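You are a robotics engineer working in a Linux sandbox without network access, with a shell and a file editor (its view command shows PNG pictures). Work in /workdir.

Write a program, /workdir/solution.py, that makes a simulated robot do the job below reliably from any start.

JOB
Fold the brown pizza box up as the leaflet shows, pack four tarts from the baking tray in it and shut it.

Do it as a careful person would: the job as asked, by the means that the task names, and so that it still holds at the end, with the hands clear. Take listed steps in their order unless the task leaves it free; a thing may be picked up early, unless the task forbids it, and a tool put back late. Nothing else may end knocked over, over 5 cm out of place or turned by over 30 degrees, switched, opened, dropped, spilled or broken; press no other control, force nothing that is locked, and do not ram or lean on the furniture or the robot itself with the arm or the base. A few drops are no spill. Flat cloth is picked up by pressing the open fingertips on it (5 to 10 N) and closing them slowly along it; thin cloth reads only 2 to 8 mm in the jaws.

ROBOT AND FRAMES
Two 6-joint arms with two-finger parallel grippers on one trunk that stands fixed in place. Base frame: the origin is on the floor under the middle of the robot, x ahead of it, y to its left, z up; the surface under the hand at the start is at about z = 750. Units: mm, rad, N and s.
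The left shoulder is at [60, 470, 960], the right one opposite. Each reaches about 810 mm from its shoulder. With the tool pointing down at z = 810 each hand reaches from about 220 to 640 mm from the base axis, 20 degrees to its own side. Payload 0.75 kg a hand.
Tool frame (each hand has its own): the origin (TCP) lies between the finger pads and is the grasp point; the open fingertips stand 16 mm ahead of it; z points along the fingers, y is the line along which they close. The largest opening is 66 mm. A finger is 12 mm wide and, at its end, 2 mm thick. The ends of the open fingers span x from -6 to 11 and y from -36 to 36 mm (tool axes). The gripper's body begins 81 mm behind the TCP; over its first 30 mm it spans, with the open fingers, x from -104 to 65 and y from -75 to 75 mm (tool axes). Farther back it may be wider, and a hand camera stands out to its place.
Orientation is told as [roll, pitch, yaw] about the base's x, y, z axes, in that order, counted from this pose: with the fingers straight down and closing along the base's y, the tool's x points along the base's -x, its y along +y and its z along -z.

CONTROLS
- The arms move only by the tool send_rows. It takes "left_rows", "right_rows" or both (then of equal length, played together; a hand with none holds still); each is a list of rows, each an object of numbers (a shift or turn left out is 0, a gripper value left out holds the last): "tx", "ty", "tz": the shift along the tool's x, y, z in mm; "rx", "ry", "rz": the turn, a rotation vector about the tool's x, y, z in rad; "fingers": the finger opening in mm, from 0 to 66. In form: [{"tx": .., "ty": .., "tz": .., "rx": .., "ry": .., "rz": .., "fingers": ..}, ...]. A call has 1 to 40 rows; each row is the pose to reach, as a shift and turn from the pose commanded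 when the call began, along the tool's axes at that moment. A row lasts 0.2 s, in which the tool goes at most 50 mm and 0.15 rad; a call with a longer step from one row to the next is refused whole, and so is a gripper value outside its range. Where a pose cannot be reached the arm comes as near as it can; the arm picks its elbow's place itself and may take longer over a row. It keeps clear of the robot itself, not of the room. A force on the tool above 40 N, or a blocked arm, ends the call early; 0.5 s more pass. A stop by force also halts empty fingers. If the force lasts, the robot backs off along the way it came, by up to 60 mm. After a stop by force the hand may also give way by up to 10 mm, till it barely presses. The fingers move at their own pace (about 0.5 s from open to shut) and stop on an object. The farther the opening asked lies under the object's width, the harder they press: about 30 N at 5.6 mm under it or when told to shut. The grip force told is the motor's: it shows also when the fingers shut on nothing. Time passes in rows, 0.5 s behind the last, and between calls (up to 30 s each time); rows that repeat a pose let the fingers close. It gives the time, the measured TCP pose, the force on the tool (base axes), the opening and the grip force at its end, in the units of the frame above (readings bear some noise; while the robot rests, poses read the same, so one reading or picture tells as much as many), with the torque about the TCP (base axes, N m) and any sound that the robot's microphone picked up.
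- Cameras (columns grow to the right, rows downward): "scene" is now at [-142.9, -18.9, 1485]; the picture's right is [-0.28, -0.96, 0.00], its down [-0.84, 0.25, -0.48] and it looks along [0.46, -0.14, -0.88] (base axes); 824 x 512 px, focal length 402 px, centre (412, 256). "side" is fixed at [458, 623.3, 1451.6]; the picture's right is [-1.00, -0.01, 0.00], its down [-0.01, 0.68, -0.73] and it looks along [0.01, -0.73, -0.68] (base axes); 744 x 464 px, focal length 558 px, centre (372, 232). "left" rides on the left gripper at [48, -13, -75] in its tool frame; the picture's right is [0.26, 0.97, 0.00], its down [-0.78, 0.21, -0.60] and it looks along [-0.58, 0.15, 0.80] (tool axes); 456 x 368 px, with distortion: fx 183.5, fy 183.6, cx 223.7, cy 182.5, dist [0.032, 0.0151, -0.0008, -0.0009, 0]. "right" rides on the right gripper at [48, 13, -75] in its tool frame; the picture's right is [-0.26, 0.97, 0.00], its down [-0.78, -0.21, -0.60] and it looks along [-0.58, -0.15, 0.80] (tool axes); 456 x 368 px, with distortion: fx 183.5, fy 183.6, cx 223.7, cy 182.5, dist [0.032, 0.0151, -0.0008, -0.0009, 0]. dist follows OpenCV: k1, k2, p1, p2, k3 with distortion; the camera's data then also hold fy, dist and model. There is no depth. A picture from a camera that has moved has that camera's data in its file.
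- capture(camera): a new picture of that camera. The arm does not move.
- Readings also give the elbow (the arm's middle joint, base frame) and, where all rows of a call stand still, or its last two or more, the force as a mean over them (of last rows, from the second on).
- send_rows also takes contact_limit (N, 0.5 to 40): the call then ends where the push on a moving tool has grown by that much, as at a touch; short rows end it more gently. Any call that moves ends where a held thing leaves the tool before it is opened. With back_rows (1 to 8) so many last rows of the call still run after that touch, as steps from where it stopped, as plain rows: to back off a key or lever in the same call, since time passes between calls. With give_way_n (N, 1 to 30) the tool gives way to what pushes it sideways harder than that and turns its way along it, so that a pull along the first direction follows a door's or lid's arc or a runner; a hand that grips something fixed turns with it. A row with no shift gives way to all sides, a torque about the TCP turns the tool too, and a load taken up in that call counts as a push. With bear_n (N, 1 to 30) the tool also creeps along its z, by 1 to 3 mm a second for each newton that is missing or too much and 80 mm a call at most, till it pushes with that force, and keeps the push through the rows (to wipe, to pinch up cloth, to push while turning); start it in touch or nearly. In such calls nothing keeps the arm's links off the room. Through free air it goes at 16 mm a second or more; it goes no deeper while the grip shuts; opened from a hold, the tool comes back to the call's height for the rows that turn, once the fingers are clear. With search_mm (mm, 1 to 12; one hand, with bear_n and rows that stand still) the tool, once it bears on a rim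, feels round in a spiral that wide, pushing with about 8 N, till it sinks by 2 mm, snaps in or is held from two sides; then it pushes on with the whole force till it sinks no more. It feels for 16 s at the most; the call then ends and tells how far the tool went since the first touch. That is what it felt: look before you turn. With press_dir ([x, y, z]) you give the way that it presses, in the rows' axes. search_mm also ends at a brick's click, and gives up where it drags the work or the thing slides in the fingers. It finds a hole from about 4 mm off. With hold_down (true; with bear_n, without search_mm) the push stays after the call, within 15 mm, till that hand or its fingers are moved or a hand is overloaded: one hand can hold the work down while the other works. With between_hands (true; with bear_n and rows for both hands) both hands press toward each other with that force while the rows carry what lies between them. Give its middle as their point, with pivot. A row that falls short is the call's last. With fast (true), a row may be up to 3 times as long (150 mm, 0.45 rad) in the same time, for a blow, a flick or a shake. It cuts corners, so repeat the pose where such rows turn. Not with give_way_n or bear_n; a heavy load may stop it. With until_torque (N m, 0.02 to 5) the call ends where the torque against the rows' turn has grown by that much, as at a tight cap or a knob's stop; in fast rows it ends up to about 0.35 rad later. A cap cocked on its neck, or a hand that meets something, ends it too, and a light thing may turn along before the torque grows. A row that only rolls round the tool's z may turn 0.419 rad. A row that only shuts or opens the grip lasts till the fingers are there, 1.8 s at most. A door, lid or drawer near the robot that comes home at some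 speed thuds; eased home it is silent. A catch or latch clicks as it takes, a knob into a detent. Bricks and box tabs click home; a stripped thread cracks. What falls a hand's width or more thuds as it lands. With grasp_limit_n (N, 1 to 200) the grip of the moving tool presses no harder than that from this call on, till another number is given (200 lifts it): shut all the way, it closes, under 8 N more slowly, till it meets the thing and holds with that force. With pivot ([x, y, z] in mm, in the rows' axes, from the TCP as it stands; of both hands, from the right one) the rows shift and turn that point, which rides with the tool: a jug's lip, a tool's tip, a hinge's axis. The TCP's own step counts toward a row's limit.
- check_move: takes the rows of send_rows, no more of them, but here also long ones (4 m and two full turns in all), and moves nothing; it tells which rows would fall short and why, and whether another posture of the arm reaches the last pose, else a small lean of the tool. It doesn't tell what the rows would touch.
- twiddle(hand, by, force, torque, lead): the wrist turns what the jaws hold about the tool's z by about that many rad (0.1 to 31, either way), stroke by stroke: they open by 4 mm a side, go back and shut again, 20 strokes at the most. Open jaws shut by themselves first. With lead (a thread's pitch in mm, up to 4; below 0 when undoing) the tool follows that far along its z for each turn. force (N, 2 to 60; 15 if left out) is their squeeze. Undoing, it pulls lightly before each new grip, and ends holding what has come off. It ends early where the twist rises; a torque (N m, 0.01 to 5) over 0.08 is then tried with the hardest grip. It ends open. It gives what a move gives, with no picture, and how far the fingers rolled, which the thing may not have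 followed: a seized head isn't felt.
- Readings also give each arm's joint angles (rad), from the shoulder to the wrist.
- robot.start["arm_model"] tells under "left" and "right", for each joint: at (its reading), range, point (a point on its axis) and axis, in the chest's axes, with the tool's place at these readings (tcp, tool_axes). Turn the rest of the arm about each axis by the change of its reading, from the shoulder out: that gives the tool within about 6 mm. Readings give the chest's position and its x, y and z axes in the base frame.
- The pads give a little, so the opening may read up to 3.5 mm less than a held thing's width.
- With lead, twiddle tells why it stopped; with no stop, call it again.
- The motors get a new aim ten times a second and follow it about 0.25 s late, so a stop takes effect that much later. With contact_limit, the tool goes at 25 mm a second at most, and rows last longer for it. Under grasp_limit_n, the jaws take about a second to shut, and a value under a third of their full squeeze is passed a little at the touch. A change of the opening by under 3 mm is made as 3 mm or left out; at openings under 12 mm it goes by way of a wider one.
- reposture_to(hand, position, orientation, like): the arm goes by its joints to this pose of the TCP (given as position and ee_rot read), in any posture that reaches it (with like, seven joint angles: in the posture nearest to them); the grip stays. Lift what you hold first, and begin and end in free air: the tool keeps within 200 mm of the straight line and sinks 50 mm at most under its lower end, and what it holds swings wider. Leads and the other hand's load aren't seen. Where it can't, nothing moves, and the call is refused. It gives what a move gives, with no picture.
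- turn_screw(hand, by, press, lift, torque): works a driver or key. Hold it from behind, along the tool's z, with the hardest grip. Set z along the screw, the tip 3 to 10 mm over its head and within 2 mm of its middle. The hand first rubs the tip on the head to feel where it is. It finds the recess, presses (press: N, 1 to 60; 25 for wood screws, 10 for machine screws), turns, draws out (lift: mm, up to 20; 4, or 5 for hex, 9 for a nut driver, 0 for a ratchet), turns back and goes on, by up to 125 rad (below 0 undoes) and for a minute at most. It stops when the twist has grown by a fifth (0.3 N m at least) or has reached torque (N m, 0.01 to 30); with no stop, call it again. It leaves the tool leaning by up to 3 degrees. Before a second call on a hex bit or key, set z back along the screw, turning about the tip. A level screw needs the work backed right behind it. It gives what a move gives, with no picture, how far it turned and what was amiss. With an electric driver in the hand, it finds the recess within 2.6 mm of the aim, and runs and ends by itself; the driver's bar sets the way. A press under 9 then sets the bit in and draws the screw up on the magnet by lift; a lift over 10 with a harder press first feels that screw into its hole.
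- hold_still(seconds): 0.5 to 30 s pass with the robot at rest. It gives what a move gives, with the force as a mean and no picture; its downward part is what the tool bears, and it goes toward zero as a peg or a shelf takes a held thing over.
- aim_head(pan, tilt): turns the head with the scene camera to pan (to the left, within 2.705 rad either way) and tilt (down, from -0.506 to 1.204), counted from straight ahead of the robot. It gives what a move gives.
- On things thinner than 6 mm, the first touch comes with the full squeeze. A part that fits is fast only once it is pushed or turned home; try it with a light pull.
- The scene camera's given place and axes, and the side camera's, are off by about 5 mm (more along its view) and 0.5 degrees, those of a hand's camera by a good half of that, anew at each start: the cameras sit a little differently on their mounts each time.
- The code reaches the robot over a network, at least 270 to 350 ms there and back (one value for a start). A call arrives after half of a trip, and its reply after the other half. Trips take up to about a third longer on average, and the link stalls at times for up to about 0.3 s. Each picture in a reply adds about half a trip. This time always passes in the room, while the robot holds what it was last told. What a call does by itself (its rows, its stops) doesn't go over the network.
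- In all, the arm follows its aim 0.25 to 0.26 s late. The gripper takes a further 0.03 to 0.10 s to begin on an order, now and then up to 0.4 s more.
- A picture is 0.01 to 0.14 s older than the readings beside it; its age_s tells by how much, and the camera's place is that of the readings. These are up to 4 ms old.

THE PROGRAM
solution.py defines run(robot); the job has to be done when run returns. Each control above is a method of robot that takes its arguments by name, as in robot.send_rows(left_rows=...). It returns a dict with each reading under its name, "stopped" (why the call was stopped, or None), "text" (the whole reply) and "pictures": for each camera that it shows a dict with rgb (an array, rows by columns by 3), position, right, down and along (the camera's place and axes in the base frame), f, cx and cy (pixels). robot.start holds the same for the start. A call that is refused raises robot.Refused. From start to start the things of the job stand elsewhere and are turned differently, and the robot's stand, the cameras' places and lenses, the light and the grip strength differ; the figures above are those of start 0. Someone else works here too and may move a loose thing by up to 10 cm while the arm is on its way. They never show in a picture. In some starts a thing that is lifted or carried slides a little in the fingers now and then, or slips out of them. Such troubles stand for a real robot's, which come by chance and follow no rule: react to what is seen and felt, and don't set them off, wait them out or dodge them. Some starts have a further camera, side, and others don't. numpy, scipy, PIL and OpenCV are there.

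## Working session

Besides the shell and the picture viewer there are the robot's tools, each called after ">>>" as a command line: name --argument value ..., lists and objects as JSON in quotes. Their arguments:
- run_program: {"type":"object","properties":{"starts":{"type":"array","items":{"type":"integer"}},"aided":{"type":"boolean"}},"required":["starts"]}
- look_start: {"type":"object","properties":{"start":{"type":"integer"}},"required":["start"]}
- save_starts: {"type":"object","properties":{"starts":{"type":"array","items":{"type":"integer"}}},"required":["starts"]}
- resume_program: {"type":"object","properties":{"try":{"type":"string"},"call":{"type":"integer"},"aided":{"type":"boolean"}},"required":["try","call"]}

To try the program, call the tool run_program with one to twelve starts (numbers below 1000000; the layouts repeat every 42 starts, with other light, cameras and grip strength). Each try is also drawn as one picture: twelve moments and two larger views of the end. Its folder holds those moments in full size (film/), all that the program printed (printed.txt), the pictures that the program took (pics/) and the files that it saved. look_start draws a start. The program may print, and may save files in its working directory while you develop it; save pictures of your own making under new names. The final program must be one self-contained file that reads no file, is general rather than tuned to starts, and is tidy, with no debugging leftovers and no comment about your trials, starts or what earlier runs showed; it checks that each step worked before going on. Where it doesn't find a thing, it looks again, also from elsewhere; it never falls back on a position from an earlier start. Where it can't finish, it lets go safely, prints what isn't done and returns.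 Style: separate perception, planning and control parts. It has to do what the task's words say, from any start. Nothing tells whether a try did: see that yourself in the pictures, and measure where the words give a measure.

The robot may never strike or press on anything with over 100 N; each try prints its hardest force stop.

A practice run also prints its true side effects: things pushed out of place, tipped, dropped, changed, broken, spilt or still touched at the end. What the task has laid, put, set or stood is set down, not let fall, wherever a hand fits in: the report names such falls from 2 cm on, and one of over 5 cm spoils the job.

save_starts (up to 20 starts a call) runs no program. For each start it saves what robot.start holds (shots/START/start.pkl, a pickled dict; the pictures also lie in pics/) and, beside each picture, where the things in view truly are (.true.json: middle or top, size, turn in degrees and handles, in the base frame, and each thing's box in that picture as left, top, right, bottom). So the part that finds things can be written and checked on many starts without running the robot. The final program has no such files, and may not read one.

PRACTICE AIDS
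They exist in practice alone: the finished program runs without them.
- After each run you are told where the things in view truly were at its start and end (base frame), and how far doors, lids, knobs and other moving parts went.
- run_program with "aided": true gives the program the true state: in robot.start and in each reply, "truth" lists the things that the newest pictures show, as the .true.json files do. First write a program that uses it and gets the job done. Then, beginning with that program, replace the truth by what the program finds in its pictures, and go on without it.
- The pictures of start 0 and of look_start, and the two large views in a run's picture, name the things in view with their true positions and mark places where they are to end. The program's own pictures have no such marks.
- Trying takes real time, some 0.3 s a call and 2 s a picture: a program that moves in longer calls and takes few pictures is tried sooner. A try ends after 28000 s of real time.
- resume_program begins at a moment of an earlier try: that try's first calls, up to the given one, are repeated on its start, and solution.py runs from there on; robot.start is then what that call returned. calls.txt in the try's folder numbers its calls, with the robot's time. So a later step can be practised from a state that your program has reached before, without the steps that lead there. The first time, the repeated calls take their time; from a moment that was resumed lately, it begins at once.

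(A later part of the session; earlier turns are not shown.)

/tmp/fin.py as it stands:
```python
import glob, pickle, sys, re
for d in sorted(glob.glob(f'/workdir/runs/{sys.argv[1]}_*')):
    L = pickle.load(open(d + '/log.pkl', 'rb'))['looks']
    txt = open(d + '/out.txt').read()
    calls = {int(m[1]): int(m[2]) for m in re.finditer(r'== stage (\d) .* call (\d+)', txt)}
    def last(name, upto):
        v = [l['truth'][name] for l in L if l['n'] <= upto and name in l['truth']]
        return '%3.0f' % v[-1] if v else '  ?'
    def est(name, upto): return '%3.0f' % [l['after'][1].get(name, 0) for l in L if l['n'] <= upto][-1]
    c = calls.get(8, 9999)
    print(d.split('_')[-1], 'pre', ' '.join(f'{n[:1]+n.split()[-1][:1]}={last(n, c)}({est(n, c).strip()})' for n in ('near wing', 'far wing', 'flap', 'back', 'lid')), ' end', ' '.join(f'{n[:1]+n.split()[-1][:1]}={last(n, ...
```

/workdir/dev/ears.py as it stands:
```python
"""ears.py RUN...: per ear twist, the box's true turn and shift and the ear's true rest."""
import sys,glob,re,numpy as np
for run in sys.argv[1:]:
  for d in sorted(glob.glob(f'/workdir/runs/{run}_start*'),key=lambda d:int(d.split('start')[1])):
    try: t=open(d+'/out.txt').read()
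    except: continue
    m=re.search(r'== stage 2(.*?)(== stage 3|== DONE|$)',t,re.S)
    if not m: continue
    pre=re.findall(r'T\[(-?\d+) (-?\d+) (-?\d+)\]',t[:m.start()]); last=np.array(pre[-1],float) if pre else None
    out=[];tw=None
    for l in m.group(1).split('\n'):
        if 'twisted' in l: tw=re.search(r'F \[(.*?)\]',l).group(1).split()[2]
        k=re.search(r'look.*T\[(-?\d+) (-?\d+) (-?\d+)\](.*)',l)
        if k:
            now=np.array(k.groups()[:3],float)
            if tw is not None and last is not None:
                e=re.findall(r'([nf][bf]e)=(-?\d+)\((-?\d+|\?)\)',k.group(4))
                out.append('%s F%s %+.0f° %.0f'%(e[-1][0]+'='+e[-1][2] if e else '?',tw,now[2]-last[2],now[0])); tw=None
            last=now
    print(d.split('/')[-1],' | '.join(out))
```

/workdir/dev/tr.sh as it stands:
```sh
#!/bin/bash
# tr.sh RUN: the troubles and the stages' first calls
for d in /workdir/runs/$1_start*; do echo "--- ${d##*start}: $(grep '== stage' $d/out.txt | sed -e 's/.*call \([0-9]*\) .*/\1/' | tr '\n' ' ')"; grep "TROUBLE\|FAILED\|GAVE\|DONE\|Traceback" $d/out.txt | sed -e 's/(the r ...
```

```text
truly, at the end (base frame, mm): brown pizza box middle [353.0, -197.0, 751.0], turned 179.0 degrees; tart middle [323.0, -220.0, 763.0], turned -51.0 degrees; brown pizza box inside top [353.0, -199.0, 753.0], turned 179.0 degrees; tart middle [379.0, -222.0, 763.0], turned -16.0 degrees; tart middle [385.0, -162.0, 763.0], turned 42.0 degrees; tart middle [325.0, -159.0, 763.0], turned -13.0 degrees; red towel middle [366.0, 490.0, 771.0], its own corners [[396.0, 541.0, 751.0], [410.0, 427.0, 751.0], [364.0, 452.0, 787.0], [339.0, 596.0, 751.0]], 27% lying open; baking tray middle [491.0, 215.0, 754.0], turned -70.0 degrees; brown pizza box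 right back ear middle [292.0, -285.0, 776.0], turned to 89.4 degrees (shut 90.0, open 0.0); brown pizza box back wall middle [351.0, -290.0, 776.0], turned to 87.5 degrees (shut 90.0, open 0.0); brown pizza box left back ear middle [411.0, -287.0, 776.0], turned to 89.4 degrees (shut 90.0, open 0.0)
truly, parts that move: brown pizza box right side turns from 90 (shut) to 0 (open) degrees: -0 at the start, -0 to 141.2 on the way, 89.6 at the end; brown pizza box right front ear turns from 90 (shut) to 0 (open) degrees: -0 at the start, -13.9 to 149.3 on the way, 89.6 at the end; brown pizza box front wall turns from 90 (shut) to 0 (open) degrees: -0 at the start, -0.6 to 90.6 on the way, 89.4 at the end; brown pizza box wall top turns from 90 (shut) to 0 (open) degrees: -0 at the start, -0 to 95.1 on the way, 92.3 at the end; brown pizza box inner wall turns from 90 (shut) to 0 (open) degrees: 0 at the start, -0.1 to 150.8 on the way, 87 at the end; brown pizza box right back ear turns from 90 (shut) to 0 (open) degrees: 0 at the start, -13.9 to 149.3 on the way, 89.4 at the end; brown pizza box back wall turns from 90 (shut) to 0 (open) degrees: -0 at the start, -3 to 90.5 on the way, 87.5 at the end; brown pizza box left side turns from 90 (shut) to 0 (open) degrees: 0 at the start, 0 to 138.5 on the way, 89.5 at the end

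start 173: the program ran to its end; ended at 1677 s after 703 calls; force stops 1, the hardest at 40 N; side effects: none; picture: runs/082_start173/film.png
truly, at the start (base frame, mm): brown pizza box middle [415.0, -205.0, 751.0], turned 157.0 degrees; tart middle [436.0, 130.0, 764.0], turned -126.0 degrees; brown pizza box inside top [414.0, -206.0, 753.0], turned 157.0 degrees; tart middle [427.0, 47.0, 764.0], turned -176.0 degrees; tart middle [511.0, 38.0, 764.0], turned 84.0 degrees; tart middle [519.0, 122.0, 764.0], turned 134.0 degrees; brown pizza box right side middle [313.0, -161.0, 751.0], turned to -0.0 degrees (shut 90.0, open 0.0); brown pizza box right front ear middle [360.0, -53.0, 751.0], turned to -0.0 degrees (shut 90.0, open 0.0); brown pizza box right back ear middle [268.0, -267.0, 751.0], turned to 0.0 degrees (shut 90.0, open 0.0); baking tray middle [473.0, 84.0, 754.0], turned 84.0 degrees; brown pizza box front wall middle [461.0, -98.0, 751.0], turned to -0.0 degrees (shut 90.0, open 0.0); brown pizza box wall top middle [471.0, -73.0, 751.0], turned to -0.0 degrees (shut 90.0, open 0.0); brown pizza box back wall middle [369.0, -311.0, 751.0], turned to -0.0 degrees (shut 90.0, open 0.0); brown pizza box inner wall middle [482.0, -48.0, 751.0], turned to 0.0 degrees (shut 90.0, open 0.0); brown pizza box left side middle [517.0, -248.0, 751.0], turned to -0.0 degrees (shut 90.0, open 0.0); red towel middle [416.0, 390.0, 771.0], its own corners [[446.0, 441.0, 751.0], [460.0, 327.0, 751.0], [414.0, 352.0, 787.0], [389.0, 496.0, 751.0]], 27% lying open
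truly, at the end (base frame, mm): brown pizza box middle [367.0, -192.0, 751.0], turned 179.0 degrees; tart middle [337.0, -219.0, 763.0], turned 165.0 degrees; brown pizza box inside top [367.0, -194.0, 753.0], turned 179.0 degrees; tart middle [394.0, -219.0, 763.0], turned 147.0 degrees; tart middle [401.0, -159.0, 763.0], turned -153.0 degrees; tart middle [338.0, -156.0, 763.0], turned 101.0 degrees; red towel middle [416.0, 390.0, 771.0], its own corners [[446.0, 441.0, 751.0], [460.0, 327.0, 751.0], [414.0, 352.0, 787.0], [389.0, 496.0, 751.0]], 27% lying open; brown pizza box right back ear middle [306.0, -279.0, 776.0], turned to 89.4 degrees (shut 90.0, open 0.0); brown pizza box back wall middle [365.0, -285.0, 776.0], turned to 87.4 degrees (shut 90.0, open 0.0); brown pizza box left back ear middle [425.0, -282.0, 776.0], turned to 89.4 degrees (shut 90.0, open 0.0); baking tray middle [473.0, 84.0, 754.0], turned 84.0 degrees
truly, parts that move: brown pizza box right side turns from 90 (shut) to 0 (open) degrees: -0 at the start, -0 to 141.1 on the way, 89.8 at the end; brown pizza box right front ear turns from 90 (shut) to 0 (open) degrees: -0 at the start, -13.7 to 151.4 on the way, 89.6 at the end; brown pizza box right back ear turns from 90 (shut) to 0 (open) degrees: 0 at the start, -13.7 to 145.3 on the way, 89.4 at the end; brown pizza box front wall turns from 90 (shut) to 0 (open) degrees: -0 at the start, -0.2 to 90.8 on the way, 89.4 at the end; brown pizza box wall top turns from 90 (shut) to 0 (open) degrees: -0 at the start, -0.1 to 95.1 on the way, 91.7 at the end; brown pizza box back wall turns from 90 (shut) to 0 (open) degrees: -0 at the start, -1.7 to 90.5 on the way, 87.4 at the end; brown pizza box inner wall turns from 90 (shut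) to 0 (open) degrees: 0 at the start, 0 to 149 on the way, 87.6 at the end; brown pizza box left side turns from 90 (shut) to 0 (open) degrees: -0 at the start, -0 to 139 on the way, 89.5 at the end

start 72: the program ran to its end; ended at 1813 s after 754 calls; force stops 1, the hardest at 40 N; side effects: none; picture: runs/082_start72/film.png
truly, at the start (base frame, mm): brown pizza box middle [475.0, -316.0, 751.0], turned -175.0 degrees; tart middle [397.0, 14.0, 764.0], turned 122.0 degrees; brown pizza box inside top [475.0, -318.0, 753.0], turned -175.0 degrees; tart middle [475.0, 46.0, 764.0], turned 172.0 degrees; tart middle [507.0, -31.0, 764.0], turned 72.0 degrees; tart middle [429.0, -64.0, 764.0], turned 22.0 degrees; brown pizza box right side middle [365.0, -325.0, 751.0], turned to 0.0 degrees (shut 90.0, open 0.0); brown pizza box right back ear middle [375.0, -440.0, 751.0], turned to 0.0 degrees (shut 90.0, open 0.0); brown pizza box right front ear middle [355.0, -208.0, 751.0], turned to -0.0 degrees (shut 90.0, open 0.0); brown pizza box front wall middle [465.0, -200.0, 751.0], turned to -0.0 degrees (shut 90.0, open 0.0); brown pizza box back wall middle [485.0, -431.0, 751.0], turned to -0.0 degrees (shut 90.0, open 0.0); brown pizza box wall top middle [463.0, -173.0, 751.0], turned to -0.0 degrees (shut 90.0, open 0.0); brown pizza box inner wall middle [461.0, -146.0, 751.0], turned to 0.0 degrees (shut 90.0, open 0.0); baking tray middle [452.0, -9.0, 754.0], turned 22.0 degrees; brown pizza box left side middle [585.0, -307.0, 751.0], turned to 0.0 degrees (shut 90.0, open 0.0); brown pizza box right lid wing middle [394.0, -553.0, 751.0], turned to 0.0 degrees (shut 90.0, open 0.0)
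truly, at the end (base frame, mm): brown pizza box middle [394.0, -218.0, 751.0], turned 178.0 degrees; tart middle [364.0, -243.0, 763.0], turned 17.0 degrees; brown pizza box inside top [393.0, -219.0, 753.0], turned 178.0 degrees; tart middle [426.0, -250.0, 763.0], turned -160.0 degrees; tart middle [425.0, -186.0, 763.0], turned 53.0 degrees; tart middle [363.0, -183.0, 763.0], turned 150.0 degrees; red towel middle [466.0, 340.0, 771.0], its own corners [[496.0, 391.0, 751.0], [510.0, 277.0, 751.0], [464.0, 302.0, 787.0], [439.0, 446.0, 751.0]], 27% lying open; brown pizza box right back ear middle [331.0, -304.0, 775.0], turned to 89.5 degrees (shut 90.0, open 0.0); brown pizza box back wall middle [390.0, -310.0, 776.0], turned to 87.5 degrees (shut 90.0, open 0.0); brown pizza box left back ear middle [450.0, -308.0, 776.0], turned to 89.4 degrees (shut 90.0, open 0.0); brown pizza box lid middle [393.0, -225.0, 796.0], turned to 94.6 degrees (shut 90.0, open 0.0)
truly, parts that move: brown pizza box right side turns from 90 (shut) to 0 (open) degrees: 0 at the start, 0 to 142.3 on the way, 90.7 at the end; brown pizza box right back ear turns from 90 (shut) to 0 (open) degrees: 0 at the start, -17.1 to 150.2 on the way, 89.5 at the end; brown pizza box right front ear turns from 90 (shut) to 0 (open) degrees: -0 at the start, -17.2 to 148.5 on the way, 89.6 at the end; brown pizza box front wall turns from 90 (shut) to 0 (open) degrees: -0 at the start, -0.2 to 91.6 on the way, 89.5 at the end; brown pizza box back wall turns from 90 (shut) to 0 (open) degrees: -0 at the start, -0.3 to 90.5 on the way, 87.5 at the end; brown pizza box wall top turns from 90 (shut) to 0 (open) degrees: -0 at the start, -0.1 to 95.1 on the way, 91.8 at the end; brown pizza box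 inner wall turns from 90 (shut) to 0 (open) degrees: 0 at the start, -0.6 to 155.6 on the way, 88.5 at the end; brown pizza box left side turns from 90 (shut) to 0 (open) degrees: 0 at the start, 0 to 139.8 on the way, 89.6 at the end

start 68: the program ran to its end; ended at 1644 s after 685 calls; force stops 0; side effects: none; picture: runs/082_start68/film.png
truly, at the start (base frame, mm): brown pizza box middle [349.0, -212.0, 751.0], turned -175.0 degrees; tart middle [395.0, 207.0, 764.0], turned 159.0 degrees; brown pizza box inside top [349.0, -214.0, 753.0], turned -175.0 degrees; tart middle [364.0, 129.0, 764.0], turned -101.0 degrees; tart middle [316.0, 238.0, 764.0], turned -151.0 degrees; tart middle [286.0, 159.0, 764.0], turned -51.0 degrees; baking tray middle [340.0, 183.0, 754.0], turned 159.0 degrees; brown pizza box front wall middle [338.0, -97.0, 751.0], turned to -0.0 degrees (shut 90.0, open 0.0); brown pizza box wall top middle [335.0, -69.0, 751.0], turned to -0.0 degrees (shut 90.0, open 0.0); brown pizza box inner wall middle [333.0, -42.0, 751.0], turned to 0.0 degrees (shut 90.0, open 0.0); brown pizza box right front ear middle [228.0, -105.0, 751.0], turned to -0.0 degrees (shut 90.0, open 0.0); brown pizza box left front ear middle [448.0, -84.0, 751.0], turned to -0.0 degrees (shut 90.0, open 0.0); brown pizza box right side middle [239.0, -222.0, 751.0], turned to 0.0 degrees (shut 90.0, open 0.0); brown pizza box left side middle [459.0, -201.0, 751.0], turned to 0.0 degrees (shut 90.0, open 0.0); brown pizza box back wall middle [360.0, -327.0, 751.0], turned to -0.0 degrees (shut 90.0, open 0.0); brown pizza box right back ear middle [250.0, -337.0, 751.0], turned to 0.0 degrees (shut 90.0, open 0.0)
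truly, at the end (base frame, mm): brown pizza box middle [350.0, -196.0, 751.0], turned 179.0 degrees; tart middle [321.0, -221.0, 763.0], turned -65.0 degrees; brown pizza box inside top [350.0, -198.0, 753.0], turned 179.0 degrees; tart middle [384.0, -160.0, 763.0], turned -176.0 degrees; red towel middle [316.0, 490.0, 771.0], its own corners [[346.0, 541.0, 751.0], [360.0, 427.0, 751.0], [314.0, 452.0, 787.0], [289.0, 596.0, 751.0]], 27% lying open; baking tray middle [340.0, 183.0, 754.0], turned 159.0 degrees; brown pizza box right back ear middle [290.0, -284.0, 775.0], turned to 89.4 degrees (shut 90.0, open 0.0); brown pizza box back wall middle [349.0, -289.0, 776.0], turned to 87.4 degrees (shut 90.0, open 0.0); brown pizza box left back ear middle [409.0, -285.0, 776.0], turned to 89.4 degrees (shut 90.0, open 0.0); square bowl middle [730.0, 321.0, 922.0], turned -84.0 degrees
truly, parts that move: brown pizza box front wall turns from 90 (shut) to 0 (open) degrees: -0 at the start, -0.2 to 90.6 on the way, 89.4 at the end; brown pizza box wall top turns from 90 (shut) to 0 (open) degrees: -0 at the start, -0.1 to 95.1 on the way, 92.2 at the end; brown pizza box inner wall turns from 90 (shut) to 0 (open) degrees: 0 at the start, -0.5 to 148 on the way, 87.4 at the end; brown pizza box right front ear turns from 90 (shut) to 0 (open) degrees: -0 at the start, -16.9 to 149.2 on the way, 89.6 at the end; brown pizza box left front ear turns from 90 (shut) to 0 (open) degrees: -0 at the start, -5.7 to 150.3 on the way, 89.6 at the end; brown pizza box right side turns from 90 (shut) to 0 (open) degrees: 0 at the start, 0 to 142.2 on the way, 89.9 at the end; brown pizza box left side turns from 90 (shut) to 0 (open) degrees: 0 at the start, 0 to 138.4 on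 the way, 89.5 at the end; brown pizza box back wall turns from 90 (shut) to 0 (open) degrees: -0 at the start, -2.4 to 90.5 on the way, 87.4 at the end

start 63: the program ran to its end; ended at 1896 s after 796 calls; force stops 1, the hardest at 43 N; side effects: none; picture: runs/082_start63/film.png
truly, at the start (base frame, mm): brown pizza box middle [302.0, -155.0, 751.0], turned -169.0 degrees; tart middle [372.0, 148.0, 764.0], turned -24.0 degrees; brown pizza box inside top [303.0, -156.0, 753.0], turned -169.0 degrees; tart middle [456.0, 157.0, 764.0], turned -74.0 degrees; tart middle [363.0, 231.0, 764.0], turned -124.0 degrees; tart middle [447.0, 240.0, 764.0], turned -174.0 degrees; baking tray middle [410.0, 194.0, 754.0], turned -174.0 degrees; brown pizza box left front ear middle [389.0, -19.0, 751.0], turned to -0.0 degrees (shut 90.0, open 0.0); brown pizza box front wall middle [281.0, -41.0, 751.0], turned to -0.0 degrees (shut 90.0, open 0.0); brown pizza box wall top middle [276.0, -14.0, 751.0], turned to -0.0 degrees (shut 90.0, open 0.0); brown pizza box inner wall middle [271.0, 12.0, 751.0], turned to 0.0 degrees (shut 90.0, open 0.0); brown pizza box left side middle [411.0, -134.0, 751.0], turned to 0.0 degrees (shut 90.0, open 0.0); red towel middle [316.0, 540.0, 771.0], its own corners [[346.0, 591.0, 751.0], [360.0, 477.0, 751.0], [314.0, 502.0, 787.0], [289.0, 646.0, 751.0]], 27% lying open; brown pizza box right front ear middle [172.0, -60.0, 751.0], turned to -0.0 degrees (shut 90.0, open 0.0); square bowl middle [710.0, 330.0, 921.0], turned -90.0 degrees; brown pizza box right side middle [194.0, -175.0, 751.0], turned to 0.0 degrees (shut 90.0, open 0.0)
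truly, at the end (base frame, mm): brown pizza box middle [354.0, -197.0, 751.0], turned 179.0 degrees; tart middle [324.0, -221.0, 763.0], turned -46.0 degrees; brown pizza box inside top [354.0, -198.0, 753.0], turned 179.0 degrees; tart middle [379.0, -223.0, 763.0], turned -13.0 degrees; tart middle [387.0, -159.0, 763.0], turned -153.0 degrees; tart middle [326.0, -159.0, 763.0], turned 145.0 degrees; red towel middle [316.0, 540.0, 771.0], its own corners [[346.0, 591.0, 751.0], [360.0, 477.0, 751.0], [314.0, 502.0, 787.0], [289.0, 646.0, 751.0]], 27% lying open; baking tray middle [410.0, 194.0, 754.0], turned -174.0 degrees; brown pizza box right back ear middle [293.0, -284.0, 776.0], turned to 89.4 degrees (shut 90.0, open 0.0); brown pizza box back wall middle [352.0, -289.0, 776.0], turned to 87.5 degrees (shut 90.0, open 0.0); brown pizza box left back ear middle [412.0, -286.0, 776.0], turned to 89.4 degrees (shut 90.0, open 0.0); square bowl middle [710.0, 330.0, 921.0], turned -90.0 degrees; square bowl middle [732.0, 458.0, 922.0], turned -108.0 degrees
truly, parts that move: brown pizza box left front ear turns from 90 (shut) to 0 (open) degrees: -0 at the start, -4.5 to 149.2 on the way, 89.6 at the end; brown pizza box front wall turns from 90 (shut) to 0 (open) degrees: -0 at the start, -0.2 to 90.6 on the way, 89.5 at the end; brown pizza box wall top turns from 90 (shut) to 0 (open) degrees: -0 at the start, -0.1 to 95.1 on the way, 92 at the end; brown pizza box inner wall turns from 90 (shut) to 0 (open) degrees: 0 at the start, -0.5 to 155 on the way, 88.5 at the end; brown pizza box left side turns from 90 (shut) to 0 (open) degrees: 0 at the start, 0 to 137.7 on the way, 89.6 at the end; brown pizza box right front ear turns from 90 (shut) to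 0 (open) degrees: -0 at the start, -13.6 to 149.5 on the way, 89.6 at the end; brown pizza box right side turns from 90 (shut) to 0 (open) degrees: 0 at the start, 0 to 141.1 on the way, 89.6 at the end; brown pizza box left back ear turns from 90 (shut) to 0 (open) degrees: 0 at the start, -4.7 to 150 on the way, 89.4 at the end

start 69: the program ran to its end; ended at 1530 s after 646 calls; force stops 0; side effects: none; picture: runs/082_start69/film.png
truly, at the start (base frame, mm): brown pizza box middle [396.0, -201.0, 751.0], turned 161.0 degrees; tart middle [385.0, 120.0, 764.0], turned -67.0 degrees; brown pizza box inside top [395.0, -203.0, 753.0], turned 161.0 degrees; tart middle [436.0, 187.0, 764.0], turned -167.0 degrees; tart middle [503.0, 136.0, 764.0], turned 143.0 degrees; tart middle [452.0, 69.0, 764.0], turned -117.0 degrees; brown pizza box right side middle [292.0, -165.0, 751.0], turned to 0.0 degrees (shut 90.0, open 0.0); brown pizza box right front ear middle [330.0, -54.0, 751.0], turned to -0.0 degrees (shut 90.0, open 0.0); brown pizza box front wall middle [434.0, -92.0, 751.0], turned to -0.0 degrees (shut 90.0, open 0.0); baking tray middle [444.0, 128.0, 754.0], turned 143.0 degrees; brown pizza box wall top middle [443.0, -66.0, 751.0], turned to -0.0 degrees (shut 90.0, open 0.0); brown pizza box inner wall middle [452.0, -41.0, 751.0], turned to 0.0 degrees (shut 90.0, open 0.0); brown pizza box right back ear middle [254.0, -274.0, 751.0], turned to 0.0 degrees (shut 90.0, open 0.0); brown pizza box back wall middle [358.0, -311.0, 751.0], turned to -0.0 degrees (shut 90.0, open 0.0); brown pizza box left side middle [501.0, -238.0, 751.0], turned to 0.0 degrees (shut 90.0, open 0.0); brown pizza box left front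 ear middle [539.0, -127.0, 751.0], turned to -0.0 degrees (shut 90.0, open 0.0)
truly, at the end (base frame, mm): brown pizza box middle [359.0, -207.0, 751.0], turned 177.0 degrees; tart middle [324.0, -236.0, 763.0], turned -140.0 degrees; brown pizza box inside top [359.0, -209.0, 753.0], turned 177.0 degrees; tart middle [386.0, -234.0, 763.0], turned 2.0 degrees; tart middle [396.0, -170.0, 763.0], turned 110.0 degrees; tart middle [334.0, -167.0, 763.0], turned 161.0 degrees; red towel middle [366.0, 440.0, 771.0], its own corners [[396.0, 491.0, 751.0], [410.0, 377.0, 751.0], [364.0, 402.0, 787.0], [339.0, 546.0, 751.0]], 27% lying open; brown pizza box back wall middle [353.0, -300.0, 776.0], turned to 87.9 degrees (shut 90.0, open 0.0); brown pizza box right back ear middle [294.0, -292.0, 776.0], turned to 89.4 degrees (shut 90.0, open 0.0); baking tray middle [444.0, 128.0, 754.0], turned 143.0 degrees; brown pizza box left back ear middle [413.0, -299.0, 776.0], turned to 89.4 degrees (shut 90.0, open 0.0); brown pizza box lid middle [358.0, -214.0, 796.0], turned to 94.3 degrees (shut 90.0, open 0.0)
truly, parts that move: brown pizza box right side turns from 90 (shut) to 0 (open) degrees: 0 at the start, 0 to 144.3 on the way, 89.6 at the end; brown pizza box right front ear turns from 90 (shut) to 0 (open) degrees: -0 at the start, -17.9 to 149.5 on the way, 89.6 at the end; brown pizza box front wall turns from 90 (shut) to 0 (open) degrees: -0 at the start, -0.6 to 90.6 on the way, 89.5 at the end; brown pizza box wall top turns from 90 (shut) to 0 (open) degrees: -0 at the start, -0 to 95.2 on the way, 90.2 at the end; brown pizza box inner wall turns from 90 (shut) to 0 (open) degrees: 0 at the start, -0.1 to 149.4 on the way, 90.3 at the end; brown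 pizza box right back ear turns from 90 (shut) to 0 (open) degrees: 0 at the start, -18.2 to 148.3 on the way, 89.4 at the end; brown pizza box back wall turns from 90 (shut) to 0 (open) degrees: -0 at the start, -2.4 to 90.5 on the way, 87.9 at the end; brown pizza box left side turns from 90 (shut) to 0 (open) degrees: 0 at the start, 0 to 140.3 on the way, 89.6 at the end
```

```bash
cd /workdir; bash dev/tr.sh 082; python3 dev/ears.py 082; python3 /tmp/fin.py 082
```

```text
--- 149: 0 14 232 260 398 525 569 632 739 
59 TROUBLE the right arm was row 21  at 40 N  pinch < crease < fold_sides
81 TROUBLE the right arm was row 12  at 40 N  pinch < crease < fold_sides
== DONE call 767 t1842
--- 151: 0 14 158 186 321 458 491 
493 TROUBLE the box is not where it was expected look < look < hover < hold_box < fold_lid
502 TROUBLE the box or the tarts were not found scan < start_afresh
510 TROUBLE the box or the tarts were not found scan < start_afresh
518 TROUBLE the box or the tarts were not found scan < start_afresh
GAVE UP
--- 173: 0 10 197 248 347 464 492 555 675 
383 TROUBLE the left arm was row 1  at 40 N  p grip < turn_over < roll < roll_front
== DONE call 703 t1677
--- 23: 0 14 160 188 295 371 409 472 579 
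67 TROUBLE the right arm was row 13  at 40 N  pinch < crease < fold_sides
== DONE call 607 t1499
--- 25: 0 14 186 214 313 382 420 483 603 
== DONE call 631 t1634
--- 60: 0 14 189 217 321 385 413 
120 TROUBLE the right arm was row 11  at 40 N  prise < crease < fold_sides
473 TROUBLE the box is not where it was expected look < look < hover < overview < twist_tab < fold_lid
481 TROUBLE the box is not where it was expected look < look < hover < overview < start_afresh
488 TROUBLE the box is not where it was expected look < look < hover < overview < start_afresh
GAVE UP
--- 61: 0 12 223 251 358 420 448 512 632 
== DONE call 660 t1680
--- 63: 0 14 182 210 411 552 580 643 763 
== DONE call 791 t1896
--- 64: 0 10 196 224 355 423 451 514 634 
== DONE call 662 t1632
--- 68: 0 14 212 246 388 446 474 537 657 
== DONE call 685 t1644
--- 69: 0 12 182 210 345 416 444 498 618 
== DONE call 646 t1530
--- 72: 0 14 187 215 417 541 569 632 726 
37 TROUBLE the right arm was row 12  at 40 N  pinch < crease < fold_sides
145 TROUBLE the right arm was short of its goal pinch < crease < fold_sides
465 TROUBLE the right arm was short of its goal grip < squeeze_wall < roll < roll_front
== DONE call 754 t1813
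082_start23 fbe=88 F6 +0° 403 | nbe=86 F2 +3° 405 | nfe=87 F2 +0° 406 | ffe=? F4 -1° 407
082_start25 fbe=88 F5 +0° 432 | nbe=87 F3 +1° 429 | nfe=87 F3 -1° 431 | ffe=87 F4 +1° 430
082_start60 fbe=88 F5 +0° 436 | nbe=87 F1 +2° 435 | nfe=87 F2 -1° 437 | ffe=86 F4 +1° 436
082_start61 fbe=87 F4 +1° 409 | nbe=87 F3 +1° 407 | nfe=87 F4 -1° 409 | ffe=? F4 +1° 407
082_start63 fbe=87 F5 +0° 392 | nbe=87 F10 +1° 392 | nfe=87 F4 +0° 393 | ffe=87 F3 +0° 391
082_start64 fbe=88 F5 +0° 391 | nbe=88 F8 +1° 390 | nfe=87 F2 -1° 392 | ffe=? F4 +1° 389
082_start68 fbe=87 F5 +0° 417 | nbe=87 F7 +1° 416 | nfe=87 F1 +0° 416 | ffe=? F4 +1° 414
082_start69 fbe=87 F4 +1° 404 | nbe=87 F0 +3° 402 | nfe=87 F2 -1° 403 | ffe=? F2 +1° 401
082_start72 fbe=87 F7 -1° 447 | nbe=87 F-1 +1° 448 | nfe=86 F2 -1° 450 | ffe=87 F5 +0° 450
082_start149 fbe=88 F6 +0° 415 | nbe=86 F2 +2° 417 | nfe=87 F4 +0° 417 | ffe=? F3 +0° 418
082_start151 fbe=88 F5 +1° 404 | nbe=87 F3 +1° 406 | nfe=87 F4 -1° 405 | ffe=88 F3 +0° 405
082_start173 fbe=85 F3 -3° 385 | nbe=85 F4 +5° 373 | nfe=89 F4 +0° 425 | ffe=75 F2 +17° 448 | ffe=88 F1 -1° 426
start149 pre nw= 87(90) fw= 87(92) ff= 55(55) bb= 42(48) ll= 36(32)  end nw= 88(89) fw= 87(91) ff= 85(87) bb= 87(98) ll= 93(94) shuts 1 tips 2
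start151 pre nw=  0(0) fw=  0(0) ff=  0(0) bb= 33(38) ll= -1(-7)  end nw=  0(0) fw=  0(0) ff=  0(0) bb= 33(38) ll= -1(-7) shuts 0 tips 1
start173 pre nw= 87(95) fw= 88(88) ff= 56(51) bb= 40(43) ll= 38(35)  end nw= 88(93) fw= 88(87) ff= 86(87) bb= 87(95) ll= 94(84) shuts 1 tips 1
start23 pre nw= 87(90) fw= 88(89) ff= 55(55) bb= 48(50) ll= 34(34)  end nw= 88(89) fw= 88(88) ff= 85(89) bb= 87(100) ll= 94(93) shuts 1 tips 2
start25 pre nw= 88(89) fw= 88(89) ff= 55(55) bb= 42(47) ll= 39(35)  end nw= 88(89) fw= 88(89) ff= 84(88) bb= 88(100) ll= 94(93) shuts 1 tips 2
start60 pre nw= 88(90) fw= 88(87) ff= 54(0) bb= 38(47) ll= 40(37)  end nw= 88(90) fw= 88(87) ff= 54(0) bb= 38(47) ll= 40(37) shuts 0 tips 1
start61 pre nw= 87(87) fw= 88(88) ff= 54(55) bb= 39(42) ll= 41(37)  end nw= 88(88) fw= 88(88) ff= 85(87) bb= 88(93) ll= 94(82) shuts 1 tips 1
start63 pre nw= 88(88) fw= 88(89) ff= 55(56) bb= 42(45) ll= 40(36)  end nw= 88(88) fw= 88(89) ff= 83(92) bb= 88(99) ll= 95(93) shuts 1 tips 1
start64 pre nw= 87(91) fw= 88(88) ff= 55(49) bb= 44(48) ll= 38(35)  end nw= 88(91) fw= 88(89) ff= 85(91) bb= 88(99) ll= 95(89) shuts 1 tips 1
start68 pre nw= 88(91) fw= 88(89) ff= 55(56) bb= 43(45) ll= 37(35)  end nw= 88(90) fw= 88(88) ff= 86(87) bb= 87(98) ll= 93(80) shuts 1 tips 1
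start69 pre nw= 88(88) fw= 86(87) ff= 55(50) bb= 39(41) ll= 38(36)  end nw= 88(88) fw= 86(87) ff= 84(87) bb= 88(97) ll= 94(94) shuts 1 tips 1
start72 pre nw= 88(91) fw= 87(88) ff= 55(57) bb= 42(43) ll= 38(38)  end nw= 89(91) fw= 87(87) ff= 84(87) bb= 88(99) ll= 95(95) shuts 1 tips 1
```

```bash
cd /workdir; sed -n '/== stage 4/,$p' runs/082_start151/out.txt | cut -c1-210 | tail -75
```

```text
389 ridge 26 [1 -3 36]
390 ridge 25 [1 -4 37]
391 ridge 24 [-1 -1 34]
392 ridge 25 [-0 -1 34]
393 ridge 25 [1 -3 36]
394 ridge 25 [1 -3 36]
394 right tip [50 92 21] err [-6 4 -4] F [1 0 1] w12 g7
396 ridge 25 [-2 0 33]
403 lookR 186/15 s1 [363 -203 1] z0 T[362 -204 1] front=54(?) top=35(?) inner=84(78)
405 lookL 236/3 s0 [362 -201 0] z0 T[362 -204 1] 
407 lookL 226/11 s1 [361 -201 0] z-0 T[362 -204 1] 
409 lookL 187/5 s0 [361 -201 0] z0 T[362 -204 1] 
411 lookL 230/14 s0 [361 -201 0] z0 T[362 -204 1] 
413 lookR 128/6 s0 [362 -203 1] z1 T[362 -204 1] 
418 lookL 184/19 s2 [360 -202 0] z-1 T[362 -204 1] 
422 raised tip [-57 65 55] err [1 -1 1] F [2 2 2] w66 g0
424 turning tip [-61 82 22] err [-3 4 -7] F [1 1 4] w35 g1
428 turned tip [-59 79 25] err [-1 -0 -3] F [-1 1 -1] w35 g0
429 turning tip [-57 80 23] err [1 -1 -0] F [-0 -1 3] w32 g0
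429 turned tip [-57 80 23] err [1 -1 -0] F [-0 -1 3] w32 g0
430 hooked tip [-57 80 23] err [1 -0 -1] F [0 -1 3] w24 g4
433 lookR 116/10 s0 [363 -204 1] z1 T[363 -205 1] front=92(89) top=24(46) inner=127(109)
436 astride tip [48 82 19] err [-8 4 -6] F [5 4 -2] w36 g0
437 squeezed tip [48 90 19] err [-8 2 -6] F [-2 -1 0] w8 g24
440 pinched tip [46 92 19] err [-10 4 -6] F [-2 -1 -1] w9 g8
441 searched -0.92 [367 -212 1] T[363 -201 2]
441 lookL 117/79 s2 [359 -202 2] z1 T[363 -201 2] top=58(59) inner=122(120)
446 ridge 6 [-0 0 8]
447 ridge 11 [2 -4 14]
448 ridge 16 [3 -5 19]
449 ridge 21 [2 -4 24]
   TEXT 450 heard: click, click
450 ridge 26 [2 -5 32]
450 right tip [45 91 14] err [-11 3 -11] F [-2 -2 2] w9 g8
452 ridge 26 [1 -5 33]
458 lookR 176/23 s1 [358 -199 -1] z1 T[357 -201 0] top=84(90) inner=96(90)
== stage 5 raising the back wall call 458 t1090
460 lookR 79/2 s0 [358 -200 -1] z1 T[357 -201 0] 
462 tipped tip [46 -129 182] err [1 -2 4] F [-2 -2 15] w9 g22
467 lookR 146/4 s0 [355 -205 -0] z1 T[356 -201 0] back=39(33) lid=-8(-1)
470 lookR 110/4 s1 [355 -199 -0] z1 T[356 -201 0] 
473 lookR 150/4 s1 [355 -204 -0] z1 T[356 -201 0] 
475 lookL 196/11 s1 [356 -200 -0] z-1 T[356 -201 0] 
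479 ridge 6 [-1 1 6]
480 ridge 11 [-5 0 7]
481 ridge 16 [-6 -2 6]
   TEXT 482 heard: thud
482 ridge 21 [-0 0 1]
483 ridge 26 [-1 -1 1]
484 ridge 31 [0 -0 1]
485 ridge 36 [0 -0 1]
486 ridge 41 [-0 0 2]
487 ridge 46 [0 -0 1]
488 ridge 51 [-1 1 10]
== stage 6 folding the lid call 491 t1182
493 searched -inf [498 -62 6] T[393 -146 134]
Setback: the box is not where it was expected.
493 TROUBLE the box is not where it was expected look:1421 < look:2162 < hover:1431 < hold_box:1778 < fold_lid:2056
498 scan 0.17 [178 -32 -28] T[393 -146 134]
500 scan 0.15 [168 -46 -28] T[393 -146 134]
502 scan 0.16 [160 -22 -26] T[393 -146 134]
Setback: the box or the tarts were not found.
502 TROUBLE the box or the tarts were not found scan:1386 < start_afresh:1462
506 scan 0.18 [170 -36 -28] T[393 -146 134]
508 scan 0.16 [162 -50 -22] T[393 -146 134]
510 scan 0.16 [160 -18 -26] T[393 -146 134]
Setback: the box or the tarts were not found.
510 TROUBLE the box or the tarts were not found scan:1386 < start_afresh:1462
514 scan 0.18 [170 -42 -21] T[393 -146 134]
516 scan 0.16 [168 -46 -28] T[393 -146 134]
518 scan 0.16 [162 -28 -17] T[393 -146 134]
Setback: the box or the tarts were not found.
518 TROUBLE the box or the tarts were not found scan:1386 < start_afresh:1462
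GAVE UP
real 837 s
```

```bash
cd /workdir; sed -n '/== stage 6/,$p' runs/082_start60/out.txt | cut -c1-230; ls runs/082_start60/pics | tail -24
```

```text
== stage 6 folding the lid call 413 t1064
415 lookL 259/13 s1 [386 -199 -0] z1 T[393 -194 0] top=84(93) inner=96(86)
417 lookL 251/8 s0 [385 -199 -0] z1 T[393 -194 0] top=84(93) inner=96(86)
419 held tip [-89 32 31] err [-2 -1 1] F [-3 5 2] w2 g33
421 lookR 143/10 s1 [391 -198 0] z1 T[391 -194 1] top=84(93) inner=96(86)
424 lookR 256/41 s1 [391 -198 0] z3 T[391 -194 0] top=82(93) inner=96(86)
426 bent tip [-0 -30 164] err [-0 0 0] F [-3 -2 -0] w2 g16
430 lookR 116/38 s0 [392 -198 0] z1 T[392 -194 1] top=82(93) inner=96(86) back=48(45) lid=38(41)
433 lookR 139/11 s0 [391 -198 0] z2 T[392 -194 1] top=82(93) inner=96(86)
436 twisted tip [68 -113 178] err [-1 -3 1] F [4 2 0] w2 g21
441 lookR 118/31 s0 [390 -199 0] z1 T[390 -195 1] top=82(93) inner=96(86) fw=68(?)
444 lookR 143/10 s1 [391 -199 0] z1 T[390 -195 1] top=82(93) inner=96(86)
447 twisted tip [60 -124 180] err [2 -1 1] F [4 3 0] w2 g21
452 searched -0.31 [395 -197 0] T[390 -195 1]
452 lookR 99/36 s0 [390 -199 0] z2 T[390 -195 1] top=82(93) inner=96(86) fw=87(?)
455 lookR 246/26 s0 [391 -201 -0] z1 T[390 -196 0] top=82(93) inner=96(86)
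458 twisted tip [-59 -126 183] err [-1 1 2] F [-5 -2 0] w2 g20
463 searched -0.45 [399 -197 -0] T[394 -194 0]
463 lookR 95/41 s0 [393 -198 -0] z1 T[394 -194 0] top=82(93) inner=96(86) nw=91(?)
465 lookR 280/14 s0 [394 -199 -0] z2 T[393 -194 0] top=82(93) inner=96(86)
468 twisted tip [-1 -166 196] err [-1 3 -2] F [-0 2 1] w2 g21
473 searched -inf [398 -215 -6] T[393 -195 0]
Setback: the box is not where it was expected.
473 TROUBLE the box is not where it was expected look:1421 < look:2162 < hover:1431 < overview:1439 < twist_tab:1827 < fold_lid:2059
479 scan 0.80 [386 -205 -2] T[392 -194 1]
481 searched -inf [394 -203 -1] T[392 -194 1]
Setback: the box is not where it was expected.
481 TROUBLE the box is not where it was expected look:1421 < look:2162 < hover:1431 < overview:1439 < start_afresh:1463
486 scan 0.78 [390 -213 -4] T[392 -194 1]
488 searched -inf [386 -221 1] T[392 -194 1]
Setback: the box is not where it was expected.
488 TROUBLE the box is not where it was expected look:1421 < look:2162 < hover:1431 < overview:1439 < start_afresh:1463
GAVE UP
real 978 s
487_right.json
487_right.png
496_right.json
496_right.png
499_right.json
499_right.png
507_right.json
507_right.png
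511_right.json
511_right.png
519_right.json
519_right.png
521_right.json
521_right.png
530_right.json
530_right.png
536_scene.json
536_scene.png
538_right.json
538_right.png
543_scene.json
543_scene.png
545_right.json
545_right.png
```

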